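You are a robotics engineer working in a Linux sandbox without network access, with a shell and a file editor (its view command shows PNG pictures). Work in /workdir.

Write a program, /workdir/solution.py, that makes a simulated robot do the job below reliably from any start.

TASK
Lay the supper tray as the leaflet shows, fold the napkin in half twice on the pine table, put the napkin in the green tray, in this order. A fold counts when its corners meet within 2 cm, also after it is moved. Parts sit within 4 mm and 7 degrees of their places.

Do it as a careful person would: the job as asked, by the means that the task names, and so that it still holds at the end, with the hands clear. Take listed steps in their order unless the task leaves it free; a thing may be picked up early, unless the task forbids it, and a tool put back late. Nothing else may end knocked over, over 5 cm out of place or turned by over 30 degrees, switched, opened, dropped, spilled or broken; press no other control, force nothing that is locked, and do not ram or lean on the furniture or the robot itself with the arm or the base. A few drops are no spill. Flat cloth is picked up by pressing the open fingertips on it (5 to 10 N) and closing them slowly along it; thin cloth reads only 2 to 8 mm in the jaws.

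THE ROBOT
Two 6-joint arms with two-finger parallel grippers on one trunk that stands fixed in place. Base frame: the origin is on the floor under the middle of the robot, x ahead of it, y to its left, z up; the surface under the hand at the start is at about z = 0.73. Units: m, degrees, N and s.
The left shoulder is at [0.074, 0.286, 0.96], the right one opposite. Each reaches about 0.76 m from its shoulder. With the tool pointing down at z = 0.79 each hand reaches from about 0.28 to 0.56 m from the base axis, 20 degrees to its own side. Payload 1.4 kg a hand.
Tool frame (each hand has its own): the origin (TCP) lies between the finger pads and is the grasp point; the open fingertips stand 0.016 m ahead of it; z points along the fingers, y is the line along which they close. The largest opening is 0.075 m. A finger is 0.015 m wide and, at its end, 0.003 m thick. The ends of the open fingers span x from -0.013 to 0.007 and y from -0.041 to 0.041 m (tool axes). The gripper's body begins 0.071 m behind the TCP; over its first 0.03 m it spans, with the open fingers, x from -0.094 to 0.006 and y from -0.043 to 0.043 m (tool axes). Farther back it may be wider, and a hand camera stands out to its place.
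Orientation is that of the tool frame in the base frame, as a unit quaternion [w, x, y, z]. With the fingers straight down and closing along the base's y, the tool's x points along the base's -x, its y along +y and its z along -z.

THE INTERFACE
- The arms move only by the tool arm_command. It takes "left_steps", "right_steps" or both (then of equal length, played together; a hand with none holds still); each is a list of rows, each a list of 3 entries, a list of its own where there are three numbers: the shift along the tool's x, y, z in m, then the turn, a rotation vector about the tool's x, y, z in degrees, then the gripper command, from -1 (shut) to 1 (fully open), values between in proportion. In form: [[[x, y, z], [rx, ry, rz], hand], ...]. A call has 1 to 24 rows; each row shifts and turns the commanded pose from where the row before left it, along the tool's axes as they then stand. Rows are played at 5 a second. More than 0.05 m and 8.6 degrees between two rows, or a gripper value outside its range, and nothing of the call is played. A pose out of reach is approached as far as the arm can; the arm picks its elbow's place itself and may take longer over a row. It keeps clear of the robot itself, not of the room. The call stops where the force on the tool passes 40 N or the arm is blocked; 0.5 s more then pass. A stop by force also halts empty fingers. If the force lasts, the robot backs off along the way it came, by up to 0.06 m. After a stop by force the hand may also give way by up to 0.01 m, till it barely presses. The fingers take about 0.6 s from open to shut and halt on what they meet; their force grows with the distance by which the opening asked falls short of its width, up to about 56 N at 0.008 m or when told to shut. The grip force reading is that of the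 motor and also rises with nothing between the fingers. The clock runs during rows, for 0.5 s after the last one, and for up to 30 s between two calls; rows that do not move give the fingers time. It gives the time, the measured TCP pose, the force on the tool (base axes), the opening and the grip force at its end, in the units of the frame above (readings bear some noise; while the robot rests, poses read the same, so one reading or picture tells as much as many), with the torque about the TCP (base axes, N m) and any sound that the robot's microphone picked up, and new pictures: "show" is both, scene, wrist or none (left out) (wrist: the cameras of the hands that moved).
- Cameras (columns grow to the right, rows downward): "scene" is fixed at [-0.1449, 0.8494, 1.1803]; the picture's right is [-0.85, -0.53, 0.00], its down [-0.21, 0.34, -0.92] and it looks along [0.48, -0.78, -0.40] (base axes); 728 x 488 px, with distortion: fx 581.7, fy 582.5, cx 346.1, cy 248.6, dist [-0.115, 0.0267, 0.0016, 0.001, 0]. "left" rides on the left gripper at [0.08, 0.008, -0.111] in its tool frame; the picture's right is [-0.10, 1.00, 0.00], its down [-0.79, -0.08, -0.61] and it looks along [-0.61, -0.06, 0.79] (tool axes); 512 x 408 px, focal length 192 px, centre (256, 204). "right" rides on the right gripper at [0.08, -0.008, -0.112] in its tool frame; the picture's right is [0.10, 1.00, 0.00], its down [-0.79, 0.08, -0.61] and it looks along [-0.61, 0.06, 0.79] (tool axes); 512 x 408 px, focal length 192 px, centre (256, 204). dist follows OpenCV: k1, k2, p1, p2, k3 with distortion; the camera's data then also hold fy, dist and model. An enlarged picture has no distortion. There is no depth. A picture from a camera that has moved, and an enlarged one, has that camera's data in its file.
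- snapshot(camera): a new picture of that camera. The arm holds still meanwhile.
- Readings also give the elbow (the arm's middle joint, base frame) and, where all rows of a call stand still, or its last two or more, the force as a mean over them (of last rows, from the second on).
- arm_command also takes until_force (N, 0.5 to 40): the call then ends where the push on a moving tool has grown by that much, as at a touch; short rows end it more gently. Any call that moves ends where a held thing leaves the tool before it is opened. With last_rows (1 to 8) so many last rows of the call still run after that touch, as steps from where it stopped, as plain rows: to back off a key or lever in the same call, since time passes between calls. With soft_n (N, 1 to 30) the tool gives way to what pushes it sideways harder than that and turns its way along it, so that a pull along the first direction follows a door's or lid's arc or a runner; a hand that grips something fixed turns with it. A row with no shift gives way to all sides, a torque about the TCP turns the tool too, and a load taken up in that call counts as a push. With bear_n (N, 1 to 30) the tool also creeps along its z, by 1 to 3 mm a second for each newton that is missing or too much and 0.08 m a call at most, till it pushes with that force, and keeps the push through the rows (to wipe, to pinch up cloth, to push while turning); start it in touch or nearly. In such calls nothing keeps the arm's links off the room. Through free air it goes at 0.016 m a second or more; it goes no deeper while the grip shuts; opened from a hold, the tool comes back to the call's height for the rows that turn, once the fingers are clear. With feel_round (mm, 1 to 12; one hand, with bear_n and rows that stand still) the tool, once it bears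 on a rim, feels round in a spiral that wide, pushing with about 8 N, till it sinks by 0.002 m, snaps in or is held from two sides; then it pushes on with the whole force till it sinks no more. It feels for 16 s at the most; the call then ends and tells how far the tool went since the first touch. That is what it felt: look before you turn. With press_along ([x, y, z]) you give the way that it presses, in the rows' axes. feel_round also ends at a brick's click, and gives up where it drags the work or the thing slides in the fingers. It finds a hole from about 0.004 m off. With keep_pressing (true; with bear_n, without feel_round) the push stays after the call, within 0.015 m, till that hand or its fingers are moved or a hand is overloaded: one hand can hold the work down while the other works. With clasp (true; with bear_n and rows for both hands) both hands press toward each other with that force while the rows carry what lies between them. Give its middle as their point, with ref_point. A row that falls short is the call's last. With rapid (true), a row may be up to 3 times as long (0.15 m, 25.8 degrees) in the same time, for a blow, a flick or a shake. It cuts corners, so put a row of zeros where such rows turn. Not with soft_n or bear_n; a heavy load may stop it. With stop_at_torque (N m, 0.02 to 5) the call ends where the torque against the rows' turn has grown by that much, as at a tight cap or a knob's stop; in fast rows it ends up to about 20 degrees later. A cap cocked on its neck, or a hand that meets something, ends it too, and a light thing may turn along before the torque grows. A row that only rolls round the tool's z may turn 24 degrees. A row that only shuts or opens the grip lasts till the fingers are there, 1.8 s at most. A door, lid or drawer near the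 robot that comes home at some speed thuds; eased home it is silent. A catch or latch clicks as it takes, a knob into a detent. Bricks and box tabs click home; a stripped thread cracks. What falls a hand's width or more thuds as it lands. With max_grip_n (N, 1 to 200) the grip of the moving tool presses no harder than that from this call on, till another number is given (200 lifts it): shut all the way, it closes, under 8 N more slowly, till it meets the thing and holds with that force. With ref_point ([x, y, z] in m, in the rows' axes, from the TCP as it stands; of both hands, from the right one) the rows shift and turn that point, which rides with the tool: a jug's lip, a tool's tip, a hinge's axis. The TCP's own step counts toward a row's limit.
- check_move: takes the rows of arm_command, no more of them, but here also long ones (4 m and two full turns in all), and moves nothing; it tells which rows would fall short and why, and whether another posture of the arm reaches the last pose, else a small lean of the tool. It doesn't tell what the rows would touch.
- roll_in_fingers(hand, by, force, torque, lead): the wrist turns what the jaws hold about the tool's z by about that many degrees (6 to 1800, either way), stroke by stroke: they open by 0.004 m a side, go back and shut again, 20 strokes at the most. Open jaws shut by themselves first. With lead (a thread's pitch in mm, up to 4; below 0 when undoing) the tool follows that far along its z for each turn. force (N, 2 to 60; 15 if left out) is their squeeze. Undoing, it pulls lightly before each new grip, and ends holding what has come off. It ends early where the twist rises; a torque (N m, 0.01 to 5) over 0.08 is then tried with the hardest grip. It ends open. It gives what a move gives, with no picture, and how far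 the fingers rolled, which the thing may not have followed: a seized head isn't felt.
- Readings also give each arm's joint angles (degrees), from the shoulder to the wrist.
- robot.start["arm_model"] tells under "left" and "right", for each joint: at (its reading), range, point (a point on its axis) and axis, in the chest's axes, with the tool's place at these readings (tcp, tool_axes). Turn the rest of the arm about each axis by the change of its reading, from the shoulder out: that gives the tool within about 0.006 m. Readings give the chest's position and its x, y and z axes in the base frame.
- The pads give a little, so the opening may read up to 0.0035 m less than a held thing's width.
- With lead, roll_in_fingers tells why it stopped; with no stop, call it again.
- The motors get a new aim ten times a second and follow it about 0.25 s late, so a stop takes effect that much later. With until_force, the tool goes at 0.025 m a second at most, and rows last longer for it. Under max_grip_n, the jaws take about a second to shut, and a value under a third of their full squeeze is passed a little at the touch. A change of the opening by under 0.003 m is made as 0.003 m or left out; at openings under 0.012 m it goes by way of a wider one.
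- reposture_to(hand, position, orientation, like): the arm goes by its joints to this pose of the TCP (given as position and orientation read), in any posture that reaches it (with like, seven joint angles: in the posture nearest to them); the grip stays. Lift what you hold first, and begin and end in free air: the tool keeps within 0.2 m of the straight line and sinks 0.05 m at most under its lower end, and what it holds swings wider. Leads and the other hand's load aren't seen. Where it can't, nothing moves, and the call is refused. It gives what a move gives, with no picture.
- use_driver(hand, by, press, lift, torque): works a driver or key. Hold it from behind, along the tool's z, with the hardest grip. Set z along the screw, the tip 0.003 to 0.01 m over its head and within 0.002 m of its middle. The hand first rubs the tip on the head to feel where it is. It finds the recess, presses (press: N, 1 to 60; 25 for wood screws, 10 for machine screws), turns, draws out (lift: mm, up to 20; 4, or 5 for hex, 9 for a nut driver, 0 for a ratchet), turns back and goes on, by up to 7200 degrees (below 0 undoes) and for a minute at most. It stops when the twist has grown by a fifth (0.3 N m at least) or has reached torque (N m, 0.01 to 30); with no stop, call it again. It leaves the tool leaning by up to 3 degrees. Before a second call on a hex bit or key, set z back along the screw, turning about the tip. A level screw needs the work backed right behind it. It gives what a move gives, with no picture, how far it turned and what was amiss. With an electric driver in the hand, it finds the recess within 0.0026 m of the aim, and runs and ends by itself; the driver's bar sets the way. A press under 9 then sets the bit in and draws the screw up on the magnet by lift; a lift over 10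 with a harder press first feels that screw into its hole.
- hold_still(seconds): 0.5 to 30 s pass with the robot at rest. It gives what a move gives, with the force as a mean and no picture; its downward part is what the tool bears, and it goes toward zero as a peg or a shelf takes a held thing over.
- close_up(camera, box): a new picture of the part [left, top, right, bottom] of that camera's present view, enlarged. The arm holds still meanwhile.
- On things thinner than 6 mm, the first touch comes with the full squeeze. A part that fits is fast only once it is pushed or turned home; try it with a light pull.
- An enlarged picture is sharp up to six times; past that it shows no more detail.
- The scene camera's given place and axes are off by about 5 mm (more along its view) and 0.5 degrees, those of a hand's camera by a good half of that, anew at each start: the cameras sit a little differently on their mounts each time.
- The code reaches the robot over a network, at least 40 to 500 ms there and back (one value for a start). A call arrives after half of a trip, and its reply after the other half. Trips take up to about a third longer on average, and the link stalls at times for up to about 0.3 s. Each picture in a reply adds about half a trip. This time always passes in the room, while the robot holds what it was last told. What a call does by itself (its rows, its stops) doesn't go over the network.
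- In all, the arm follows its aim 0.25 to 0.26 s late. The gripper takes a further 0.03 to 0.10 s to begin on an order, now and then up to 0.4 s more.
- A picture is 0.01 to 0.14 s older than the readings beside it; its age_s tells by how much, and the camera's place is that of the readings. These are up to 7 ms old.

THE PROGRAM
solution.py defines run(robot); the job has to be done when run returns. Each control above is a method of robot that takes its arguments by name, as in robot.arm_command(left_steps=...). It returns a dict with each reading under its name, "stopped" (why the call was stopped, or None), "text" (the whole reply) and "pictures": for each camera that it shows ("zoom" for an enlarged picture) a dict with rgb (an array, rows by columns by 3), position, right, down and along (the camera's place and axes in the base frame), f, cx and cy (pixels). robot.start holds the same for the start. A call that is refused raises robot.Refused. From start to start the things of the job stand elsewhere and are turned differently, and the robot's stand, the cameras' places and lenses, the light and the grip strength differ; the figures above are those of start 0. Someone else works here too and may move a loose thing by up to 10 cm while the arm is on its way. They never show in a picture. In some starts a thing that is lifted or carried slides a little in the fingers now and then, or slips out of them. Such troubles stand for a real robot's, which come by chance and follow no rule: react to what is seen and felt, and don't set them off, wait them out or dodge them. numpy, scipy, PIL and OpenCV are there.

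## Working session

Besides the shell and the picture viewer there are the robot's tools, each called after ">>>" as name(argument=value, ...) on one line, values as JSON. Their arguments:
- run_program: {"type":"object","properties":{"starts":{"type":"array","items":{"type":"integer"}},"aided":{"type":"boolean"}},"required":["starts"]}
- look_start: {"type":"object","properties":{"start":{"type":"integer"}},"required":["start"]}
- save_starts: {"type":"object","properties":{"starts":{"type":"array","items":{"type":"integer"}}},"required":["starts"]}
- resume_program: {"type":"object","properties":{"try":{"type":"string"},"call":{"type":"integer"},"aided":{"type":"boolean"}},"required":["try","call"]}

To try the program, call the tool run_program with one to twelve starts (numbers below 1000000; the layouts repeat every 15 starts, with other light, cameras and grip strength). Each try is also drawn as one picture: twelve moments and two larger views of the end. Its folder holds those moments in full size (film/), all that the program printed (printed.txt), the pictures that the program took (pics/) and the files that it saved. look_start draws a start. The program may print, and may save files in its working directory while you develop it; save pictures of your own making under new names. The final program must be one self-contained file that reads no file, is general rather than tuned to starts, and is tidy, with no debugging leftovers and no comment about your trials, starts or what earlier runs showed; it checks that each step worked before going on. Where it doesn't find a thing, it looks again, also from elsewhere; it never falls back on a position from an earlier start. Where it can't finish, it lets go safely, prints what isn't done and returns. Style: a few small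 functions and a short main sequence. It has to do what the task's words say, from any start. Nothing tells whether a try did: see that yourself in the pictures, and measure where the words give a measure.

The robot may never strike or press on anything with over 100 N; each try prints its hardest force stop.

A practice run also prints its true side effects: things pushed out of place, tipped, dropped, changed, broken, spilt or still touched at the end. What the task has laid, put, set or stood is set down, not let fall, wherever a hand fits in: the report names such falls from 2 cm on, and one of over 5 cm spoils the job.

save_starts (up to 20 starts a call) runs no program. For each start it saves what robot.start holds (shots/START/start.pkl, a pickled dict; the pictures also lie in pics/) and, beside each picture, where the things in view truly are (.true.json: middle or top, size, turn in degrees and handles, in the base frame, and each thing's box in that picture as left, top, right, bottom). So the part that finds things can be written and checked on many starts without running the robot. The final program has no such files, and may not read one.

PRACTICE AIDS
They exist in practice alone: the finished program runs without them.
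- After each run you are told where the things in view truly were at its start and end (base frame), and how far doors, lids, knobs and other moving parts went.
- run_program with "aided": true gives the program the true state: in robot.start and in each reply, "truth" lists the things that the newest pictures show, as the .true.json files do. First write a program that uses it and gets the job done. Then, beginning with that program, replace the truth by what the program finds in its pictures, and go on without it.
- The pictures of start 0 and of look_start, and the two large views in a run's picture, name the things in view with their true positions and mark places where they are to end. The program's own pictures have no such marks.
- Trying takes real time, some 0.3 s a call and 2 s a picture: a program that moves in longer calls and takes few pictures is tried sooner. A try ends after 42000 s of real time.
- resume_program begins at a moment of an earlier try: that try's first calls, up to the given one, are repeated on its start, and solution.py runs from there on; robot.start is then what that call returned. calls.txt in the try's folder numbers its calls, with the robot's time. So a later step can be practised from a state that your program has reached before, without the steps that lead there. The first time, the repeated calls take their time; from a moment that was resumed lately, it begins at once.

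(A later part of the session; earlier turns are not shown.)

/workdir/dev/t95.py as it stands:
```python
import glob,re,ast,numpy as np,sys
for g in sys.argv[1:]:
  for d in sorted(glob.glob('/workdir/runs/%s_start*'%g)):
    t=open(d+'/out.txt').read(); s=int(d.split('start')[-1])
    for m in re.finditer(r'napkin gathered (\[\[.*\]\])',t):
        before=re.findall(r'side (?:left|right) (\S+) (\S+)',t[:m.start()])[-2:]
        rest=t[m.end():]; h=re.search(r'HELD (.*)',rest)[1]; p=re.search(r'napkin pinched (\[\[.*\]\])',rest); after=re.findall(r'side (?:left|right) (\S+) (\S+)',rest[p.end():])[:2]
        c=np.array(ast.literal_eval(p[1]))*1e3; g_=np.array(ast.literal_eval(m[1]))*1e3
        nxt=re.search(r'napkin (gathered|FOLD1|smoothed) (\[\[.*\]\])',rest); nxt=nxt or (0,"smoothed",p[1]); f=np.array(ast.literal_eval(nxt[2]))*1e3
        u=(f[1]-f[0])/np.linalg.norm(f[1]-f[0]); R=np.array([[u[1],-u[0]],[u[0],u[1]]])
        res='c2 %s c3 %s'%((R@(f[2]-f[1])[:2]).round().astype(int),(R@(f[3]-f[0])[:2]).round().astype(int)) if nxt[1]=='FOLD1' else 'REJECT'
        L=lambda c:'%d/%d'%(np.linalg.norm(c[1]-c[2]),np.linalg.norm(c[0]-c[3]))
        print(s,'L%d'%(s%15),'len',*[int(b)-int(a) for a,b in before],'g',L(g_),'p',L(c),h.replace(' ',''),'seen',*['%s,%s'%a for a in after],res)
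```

View /workdir/dev/m1.jpg

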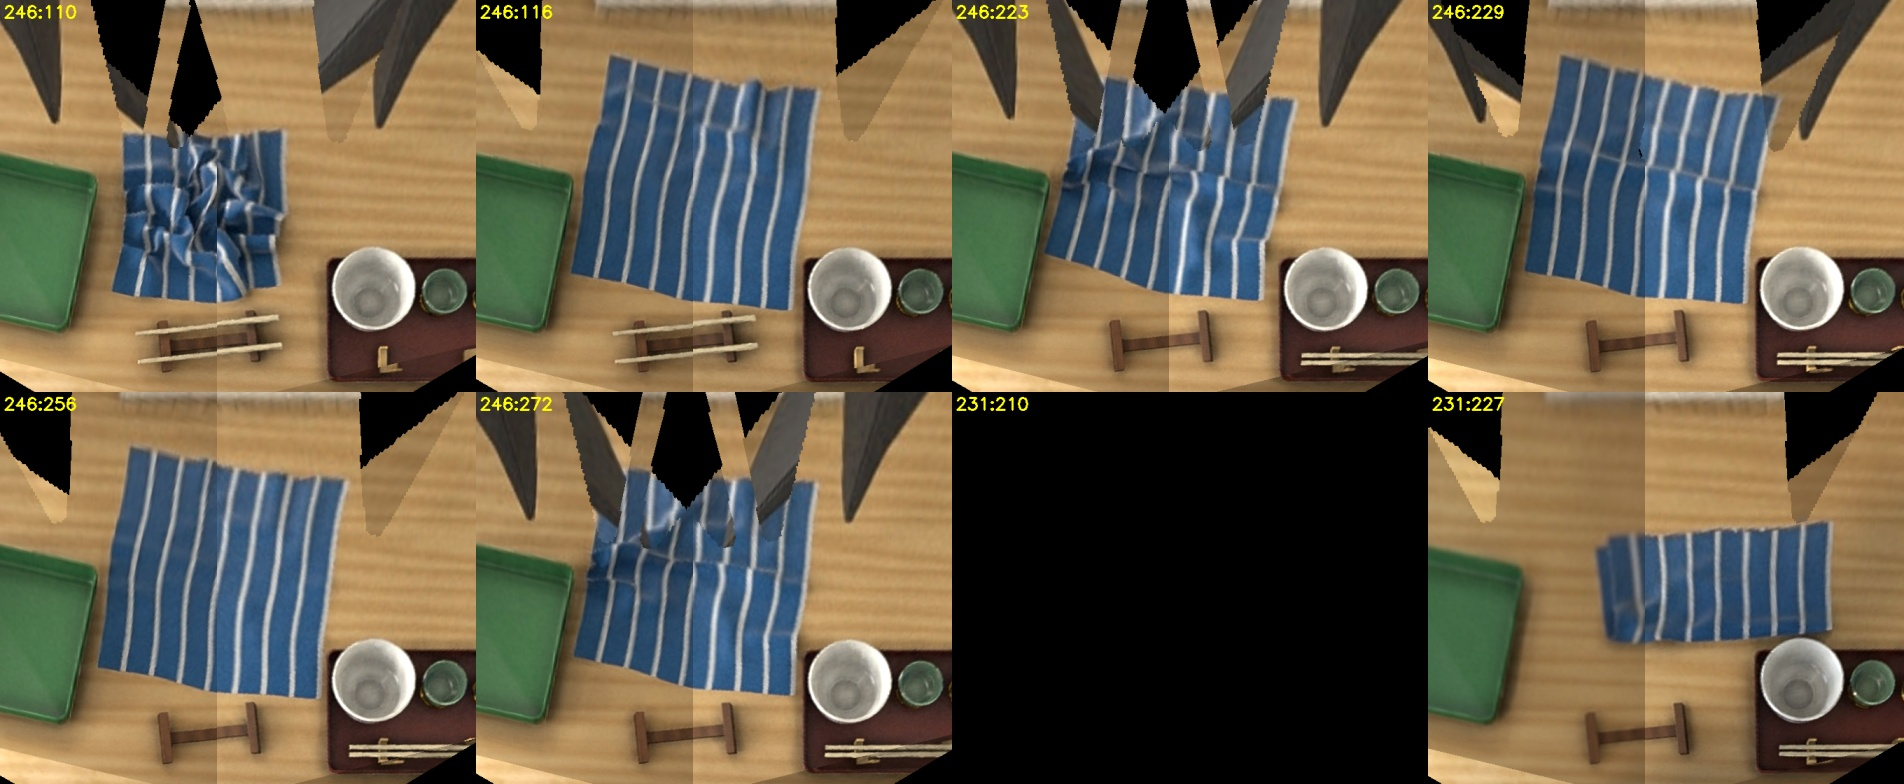

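```bash
cd /workdir/dev; python3 t95.py 058 | grep 'L6\|L10'; python3 t95.py 042 038 036| grep 'L6\|L10'; grep -n -A1 'HELD' ../runs/058_start246/out.txt | grep -v HELD | cut -c1-20 | head -0; grep -B1 'HELD' ../runs/058_start246/out.txt ../runs/058_start231/out.txt ../runs/058_start250/out.txt | grep -o '[0-9]*/out.txt-#[0-9]*' | tr '\n' ' '
```

```text
231 L6 len 317 316 g 283/287 p 274/278 [1.8,1.8][14.6,9.4] seen -62,143 -140,140 c2 [-16  19] c3 [-7 20]
235 L10 len 318 318 g 289/290 p 287/281 [1.6,1.6][13.3,13.0] seen -86,138 -141,138 c2 [-3  8] c3 [-1  7]
246 L6 len 319 317 g 281/286 p 247/278 [1.9,1.9][8.9,10.5] seen -54,124 -142,139 REJECT
246 L6 len 317 316 g 283/282 p 271/279 [2.6,1.9][9.7,11.8] seen -144,126 -143,138 REJECT
246 L6 len 312 317 g 283/284 p 238/284 [2.2,1.9][7.8,13.1] seen -120,127 -144,139 REJECT
246 L6 len 314 316 g 277/285 p 264/278 [2.2,1.9][10.4,10.2] seen -143,126 -143,139 REJECT
250 L10 len 317 321 g 288/287 p 285/281 [1.7,1.7][6.9,10.6] seen -81,146 -141,134 c2 [-39  22] c3 [-4 25]
216 L6 len 319 310 g 290/266 p 286/237 [1.5,2.3][6.6,11.4] seen -65,135 -129,123 REJECT
216 L6 len 321 312 g 288/273 p 284/242 [1.9,1.9][9.4,5.8] seen -141,139 -127,132 REJECT
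216 L6 len 311 322 g 276/286 p 284/265 [1.9,1.9][6.2,9.9] seen -137,138 -139,138 c2 [-4  9] c3 [-7 12]
220 L10 len 318 319 g 288/289 p 284/275 [1.9,1.7][9.5,9.4] seen -84,148 -137,130 REJECT
220 L10 len 315 315 g 288/289 p 285/271 [1.9,1.9][14.0,9.8] seen -89,135 -138,132 REJECT
220 L10 len 315 317 g 287/284 p 274/278 [1.9,1.7][7.8,10.8] seen -80,135 -142,137 c2 [-7 14] c3 [-8 30]
201 L6 len 319 310 g 288/276 p 284/252 [1.8,2.1][7.8,11.6] seen -142,137 -130,138 c2 [2 1] c3 [-15   1]
205 L10 len 318 323 g 286/293 p 269/279 [1.9,1.6][11.6,12.2] seen -84,132 -144,132 REJECT
205 L10 len 312 312 g 283/274 p 285/275 [1.6,1.8][5.6,8.7] seen -72,133 -141,132 c2 [-3  6] c3 [-9  7]
186 L6 len 322 316 g 288/279 p 284/278 [2.0,1.8][6.5,10.3] seen -143,137 -146,138 c2 [0 4] c3 [-3  6]
190 L10 len 320 321 g 287/293 p 283/276 [1.6,1.6][5.7,7.6] seen -117,150 -138,132 c2 [-38  26] c3 [ 1 29]
246/out.txt-#216 246/out.txt-#265 246/out.txt-#286 246/out.txt-#306 231/out.txt-#222 231/out.txt-#253 231/out.txt-#284 250/out.txt-#231 250/out.txt-#263 250/out.txt-#276 250/out.txt-#307 
```

```bash
cd /workdir && wc -l src/*.py
```

```text
  190 src/a_base.py
  143 src/b_models.py
  299 src/c_seeing.py
   98 src/d_moving.py
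  107 src/e_survey.py
  189 src/f_finding.py
  166 src/g_laying.py
  112 src/h_touch.py
  162 src/i_napkin.py
  284 src/j_folding.py
   66 src/k_main.py
 1816 total
```

```bash
cd /workdir && cat src/h_touch.py src/i_napkin.py
```

```text
# ---------------------------------------------------------------- touching the cloth

STIFFNESS = np.array([80, 80, 80, 11, 10, 10])    # of the joints, in N m for each radian


def tip(arm):
    return apply(arm.tool(), (0, 0, TIP))


def bearing(arm, target, force, torque=0.0):
    """The command under which the fingertips, held up at this pose, press straight down with that force."""
    joints = arm.joints_for(target)[0]
    jacobian = arm.chain.forward(joints + arm.estimate.get(arm.hand)[:6])[1]
    torques = jacobian.T @ np.r_[-force * UP, torque + np.cross(TIP * target[:3, 2], -force * UP)]
    return arm.chain.forward(joints + torques / STIFFNESS)[0]


def stroke(plans, **options):
    """Lead each arm through its rows of (pose, opening, downward force)."""
    for arm, plan in plans.items():
        for target, _, _ in plan:
            arm.check_reach(target)
    for arm, plan in plans.items():
        arm.load = max(arm.load, *(force for _, _, force in plan))
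    reply = play({arm: [(bearing(arm, target, force), opening) for target, opening, force in plan]
                  for arm, plan in plans.items()}, **options)
    if reply["stopped"]:
        raise Failed(f"a stroke was stopped: {reply['stopped']}")
    for arm, plan in plans.items():
        arm.load = plan[-1][2]
    return reply


def feel_height(arm, height):
    """Take in that the fingertips rest this high above the table."""
    def residuals(mean):
        return (apply(arm.tool(mean=mean), (0, 0, TIP))[2:] - TABLE - height) / 0.0006
    arm.estimate.update(residuals, [arm.hand, arm.slack], 12)


def ease_of(arm, target, opening):
    """1 where the joints and the hand's body have room to spare at this pose, 0 or less where they have none."""
    hand = hand_points(opening)
    body = apply(target, hand[hand[:, 2] < -0.03])
    gap = min(clearance(arm.estimate, body), box_gaps(arm.estimate, body, BOXES).min(), body[:, 2].min() - TABLE)
    return min(arm.room(target) / 22, gap / 0.01, 1)


def easiest(arm, choices, opening):
    """Of these choices of fingertip points and tool axes, the first that is reached about as easily as any."""
    merits = []
    for points, axes in choices:
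        merits.append(min(ease_of(arm, tips_at(point, axes), opening) for point in points))
        if merits[-1] == 1:
            break
    TRACE("reaching", arm.hand, i := int(np.argmax(np.array(merits) >= 0.75 * max(merits))), round(merits[i], 2))  # DEV
    if max(merits) < 0.1:
        raise Failed("the napkin is out of reach")
    return next(choice for choice, merit in zip(choices, merits) if merit >= 0.75 * max(merits))


def reaching(arm, points, choices, opening):
    """Which of these tool axes suit all the points."""
    return easiest(arm, [(points, axes) for axes in choices], opening)[1]


def hover(targets, opening):
    """Bring the hands above these poses; what each sees from there."""
    roomy = all(arm.room(shifted(target, 0.07 * UP)) > 0 for arm, target in targets.items())
    reply = move({arm: [shifted(target, height * UP) for height in [0.07] * roomy + [HOVER]]
                  for arm, target in targets.items()}, opening=opening, show="wrist")
    return {arm: look(arm, reply) for arm in targets}


def press(targets, force):
    """Set the fingertips down at these poses and let them bear on the table."""
    above = {arm: shifted(target, 0.022 * UP) for arm, target in targets.items()}
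    for _ in range(3):
        move({arm: [above[arm]] for arm in targets}, step=0.02, max_grip_n=200)
        TRACE("NOTE above", *[np.round(difference(above[arm], arm.tool())[:3] * 1e3) for arm in targets])  # DEV
        if max(np.linalg.norm(difference(arm.tool(), above[arm])[:3]) for arm in targets) < 0.009:
            break
    else:
        raise Failed("a hand does not follow its commands")
    stages = list(zip((0.012, 0.005, 0, 0, 0, 0), np.array([0, 0, 0, 1, 2, 3]) * force / 3))
    stroke({arm: [(shifted(target, height * UP), arm.asked, load) for height, load in stages]
            for arm, target in targets.items()})
    TRACE("drift", "press", targets)  # DEV


def ease_off(targets, *heights):
    """Take the load off the fingertips, which press at these poses, and raise them."""
    TRACE("drift", "ease", targets)  # DEV
    stroke({arm: [(target, arm.asked, arm.load / 2)]
            + [(shifted(target, height * UP), arm.asked, 0) for height in (0, *heights)]
            for arm, target in targets.items()})


def shut(arms, height, **options):
    """Shut the jaws on the gathered cloth, with the fingertips clear of the table so that they draw no more in."""
    if max(abs(tip(arm)[2] - TABLE - height) for arm in arms) > 0.0015:
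        steer({arm: shifted(arm.tool(), (TABLE + height - tip(arm)[2]) * UP) for arm in arms})
    reply = grip(arms, 0.0, 3, **options)
    TRACE("HELD", [round(a.opening * 1e3, 1) for a in arms], [float(round((tip(a)[2] - TABLE) * 1e3, 1)) for a in arms])  # DEV
    return reply


def check_held(arms):
    if min(arm.opening for arm in arms) < 0.0004:
        raise Failed("the napkin is not in the fingers")


# ---------------------------------------------------------------- spreading the napkin

# The napkin's corners in its own frame: far left, near left, near right, far right.
SQUARE = np.pad(rectangle(1, 1), ((0, 0), (0, 1)))


def cloth_points(masks, frame):
    """The points that the napkin covers, in a frame that lies on it or near it."""
    blue = ndimage.binary_opening(masks["cloth"])
    patches = ndimage.label(ndimage.binary_dilation(blue, iterations=5))[0]
    nearness = np.exp(-np.sum((GRID[blue] - frame[:2, 3]) ** 2, axis=1) / 0.25 ** 2) * (masks["blue"][blue] + 0.25)
    if nearness.sum() < 100:
        raise Failed("the napkin is not in sight")
    weights = np.bincount(patches[blue], nearness)
    blue &= (weights > 0.3 * weights.max())[patches]
    striped = ndimage.binary_dilation(blue, np.ones((1, 9))) & (masks["cloth"] | masks["white"])
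    return (GRID[striped] - frame[:2, 3]) @ frame[:2, :2]


def expect_napkin(arms, near):
    arms[0].estimate.reset("napkin", near, [0.1] * 3)


def find_napkin(arms):
    """The napkin's corners, and which of them lie clear of other things."""
    estimate, masks, corners = arms[0].estimate, overview(arms), []
    near = flat_pose(*estimate.get("napkin")[:2])
    near = near @ flat_pose(0, 0, 0, (cv2.minAreaRect(np.float32(cloth_points(masks, near)))[2] + 45) % 90 - 45)
    points = np.pad(cloth_points(masks, near), ((0, 0), (0, 1)))
    for way in SQUARE:
        around = points[np.linalg.norm(points - points[np.argmax(points @ way)], axis=1) < 0.025]
        corners.append(way * ((way * around).max(axis=0) + 0.0015))    # blur rounds the corner off
    corners = apply(near, corners)
    clear = box_gaps(estimate, corners + 0.01 * UP, ["green tray", "stand"]) > 0.003
    TRACE("corners", corners, clear)  # DEV
    return corners, clear


def frame_of(corners, model, weights=(1, 1, 1, 1)):
    """The level frame in which the model's corners come nearest to these."""
    middles = [np.average(points, axis=0, weights=weights) for points in (corners, model)]
    seen, own = ((points - middle) @ (1, 1j, 0) for points, middle in zip((corners, model), middles))
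    return flat_pose(*middles[0], np.angle(np.sum(weights * seen * own.conj()), deg=True)) @ pose(-middles[1])


def free_place(estimate, half, gaps, wish, strain):
    """The frame near the wish where a rectangle keeps these gaps with least strain; how much it beats the wish."""
    def cost(middles, yaw):
        total = 0.002 * np.sum((middles - wish[:2, 3]) ** 2, axis=1) + strain(middles, yaw)
        for name in gaps.keys() & estimate.slots.keys():
            other = estimate.where(name)
            axes = np.c_[flat_pose(0, 0, 0, yaw)[:2, :2], other[:2, :2]]
            apart = np.abs((middles - other[:2, 3]) @ axes) - np.abs(axes.T @ axes) @ np.r_[half, BOXES[name].half]
            total += np.maximum(gaps[name] - apart.max(axis=1), 0) ** 2 + 9 * np.minimum(apart.max(axis=1), 0) ** 2
        return np.sqrt(total.min()), *middles[total.argmin()], yaw

    nearby = GRID[np.abs(GRID - wish[:2, 3]).max(axis=2) < 0.15]
    least, x, y, yaw = min(cost(nearby, yaw) for yaw in range(-20, 26))
    return flat_pose(x, y, TABLE, yaw), cost(wish[None, :2, 3], yaw_of(wish[:3, 0]))[0] - least


def pull(ways):
    """Press each hand's fingertips on the cloth and draw it along one of that hand's ways, from begin to end."""
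    starts, shifts, force = {}, {}, 5
    for arm, own in ways.items():
        choices = [([begin, end, begin + HOVER * UP, end + HOVER * UP],
                    pointing(yaw_of(end - arm.chain.points[0]) + arm.side * aside, tilt))
                   for begin, end in own for aside in (0, 30) for tilt in (15, 5, 25, 35, 45)]
        (begin, end, *_), axes = easiest(arm, choices, 0.014)
        # The soft joints trail by some millimetres.
        starts[arm], shifts[arm] = tips_at(begin + CLOTH * UP, axes), end - begin + 0.007 * unit(end - begin)
    shares = np.linspace(0, 1, 3 + int(max(map(np.linalg.norm, shifts.values())) / 0.008))[1:]
    hover(starts, 0.014)
    press(starts, force)
    # Going ahead before going aside clears the tray's corner.
    stroke({arm: [(shifted(starts[arm], shift * share ** np.array([0.8, 1.5, 1])), arm.asked, force)
                  for share in shares] for arm, shift in shifts.items()})
    ease_off({arm: shifted(starts[arm], shift) for arm, shift in shifts.items()}, 0.008, 0.025, HOVER)


def stretch(arms, corners, place, pair):
    """Draw a left and a right corner of the napkin to where they belong when it lies flat in this place."""
    ways = {}
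    for arm, i in zip(arms, pair):
        shift = apply(place, SQUARE[i] * NAPKIN / 2) - corners[i]
        spots = [corners[i] - place[:3, :3] @ (SQUARE[i] * (inset, 0.028, 0)) for inset in (0.028, 0.05, 0.075, 0.11)]
        ways[arm] = [(spot, spot + share * shift) for share in (1, 0.6) for spot in spots]
    pull(ways)


def slide(arms, frame, place):
    """Draw the flat napkin from one place to the other."""
    ahead = (place - frame)[0, 3] > -0.005
    pull({arm: [(apply(frame, (x, y, 0)), apply(place, (x, y, 0)))
                for x in ((0.06, 0.09, 0.03, 0) if ahead else (-0.04, 0)) for y in sides]
          for arm, sides in zip(arms, ((0.09, 0.06), (-0.13,)))})


def free_corner(arm, corner):
    """Free a corner that is caught in the green tray's wall: pinch it short, and lever the fingers against the rim."""
    foot, wide, hardest = pose(corner, arm.estimate.where("green tray")[:3, :3]), 0.052, 0.0

    def beside_wall(gap, opening, lean=-3):    # this lean puts the load on the finger that gathers
        return foot @ finger_at(np.array([0.014, -gap, CLOTH]), leaned(pointing(0, 10), -LEFT, lean), LEFT, opening)

    hover({arm: beside_wall(0.015, wide)}, wide)
    press({arm: beside_wall(0.015, wide)}, 7)
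    stroke({arm: [(beside_wall(0.011, width), width, 7 if width > 0.01 else 2)
                  for width in [*np.linspace(wide, 0.016, 8)[1:], 0.008, 0, 0]]})
    TRACE("NOTE corner", arm.opening)  # DEV
    TRACE("tips", arm)  # DEV
    for torque in (0.5, 0.7, 0.7, 0.7, 0.8, 1, 1.3, 1.6, 1.8, 2, 2, 2):
        lean, gap = -np.degrees(np.arcsin(arm.tool()[:3, 2] @ foot[:3, 1])), (corner - tip(arm)) @ foot[:3, 1]
        if lean > 42 or not holding(arm):
            break
        levering = bearing(arm, beside_wall(gap, 0, lean + 3), 10, -torque * foot[:3, 0])
        reply = play({arm: [(levering, 0.0)] * 2}, rapid=True)
        felt = reply[arm.hand + "_wrist_torque"] @ foot[:3, 0]
        hardest = max(hardest, felt)
        TRACE("NOTE lever", torque, round(lean, 1), arm.opening, round(gap * 1e3), round(felt, 2))  # DEV
        if reply["stopped"] or felt < hardest - 0.35:
            break
    arm.load = 0.0
    move({arm: [shifted(arm.tool(), (0, -0.006, 0.008))]})
    grip([arm], 0.016)
    move({arm: [shifted(beside_wall(0.05, 0), HOVER * UP)]})
    TRACE("tips", arm)  # DEV
    TRACE("caught")  # DEV


def spread_napkin(arms, rucked=False):
    """Draw the napkin flat and clear of the other things; its frame."""
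    def strain(middles, yaw):
        return (0.0009 * yaw) ** 2 + 0.4 * np.maximum(middles[:, 0] - 0.552, 0) ** 2

    estimate, model, corners = arms[0].estimate, SQUARE * NAPKIN / 2, np.zeros((4, 3))
    gaps = {"green tray": 0.018, "tray": 0.002, "stand": 0.006, "leaflet": 0.012}
    margin = 0.003
    for pulls in range(10):
        before, (corners, clear) = corners, find_napkin(arms)
        frame = frame_of(corners, model, clear + 0.05)
        place, gain = free_place(estimate, model[0, :2], gaps, frame, strain)
        touching = box_gaps(estimate, corners, ["green tray"]) < margin
        caught = touching & (np.linalg.norm(corners - before, axis=1) < 0.006)
        slack, *pair = max((clear[i] * clear[j] * (np.linalg.norm(model[i] - model[j])
                                                   - np.linalg.norm(corners[i] - corners[j])), i, j)
                           for i, j in itertools.product((0, 1), (2, 3)))
        TRACE("NOTE spread", np.round(difference(frame, place)[[0, 1, 5]] * [1e3, 1e3, 57.3]), "gain", round(gain * 1e3), "slack", round(slack * 1e3), pair, "caught" * int(caught.any()))  # DEV
        if caught.any():
            free_corner(arms[0], corners[caught][0])
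            corners, margin = np.zeros((4, 3)), 0.009    # only the next pull tells whether it is free
        elif slack > 0.013 + 0.002 * pulls or (rucked and not pulls):
            stretch(arms, corners, place, pair)
        elif gain > 0.01 + 0.001 * pulls or touching.any():
            slide(arms, frame, place)
        else:
            return frame
        if margin > 0.003:    # a caught corner drags the tray along
            estimate.put("green tray", estimate.where("green tray"), ON_TABLE)
    raise Failed("the napkin does not come to lie flat and free")
```

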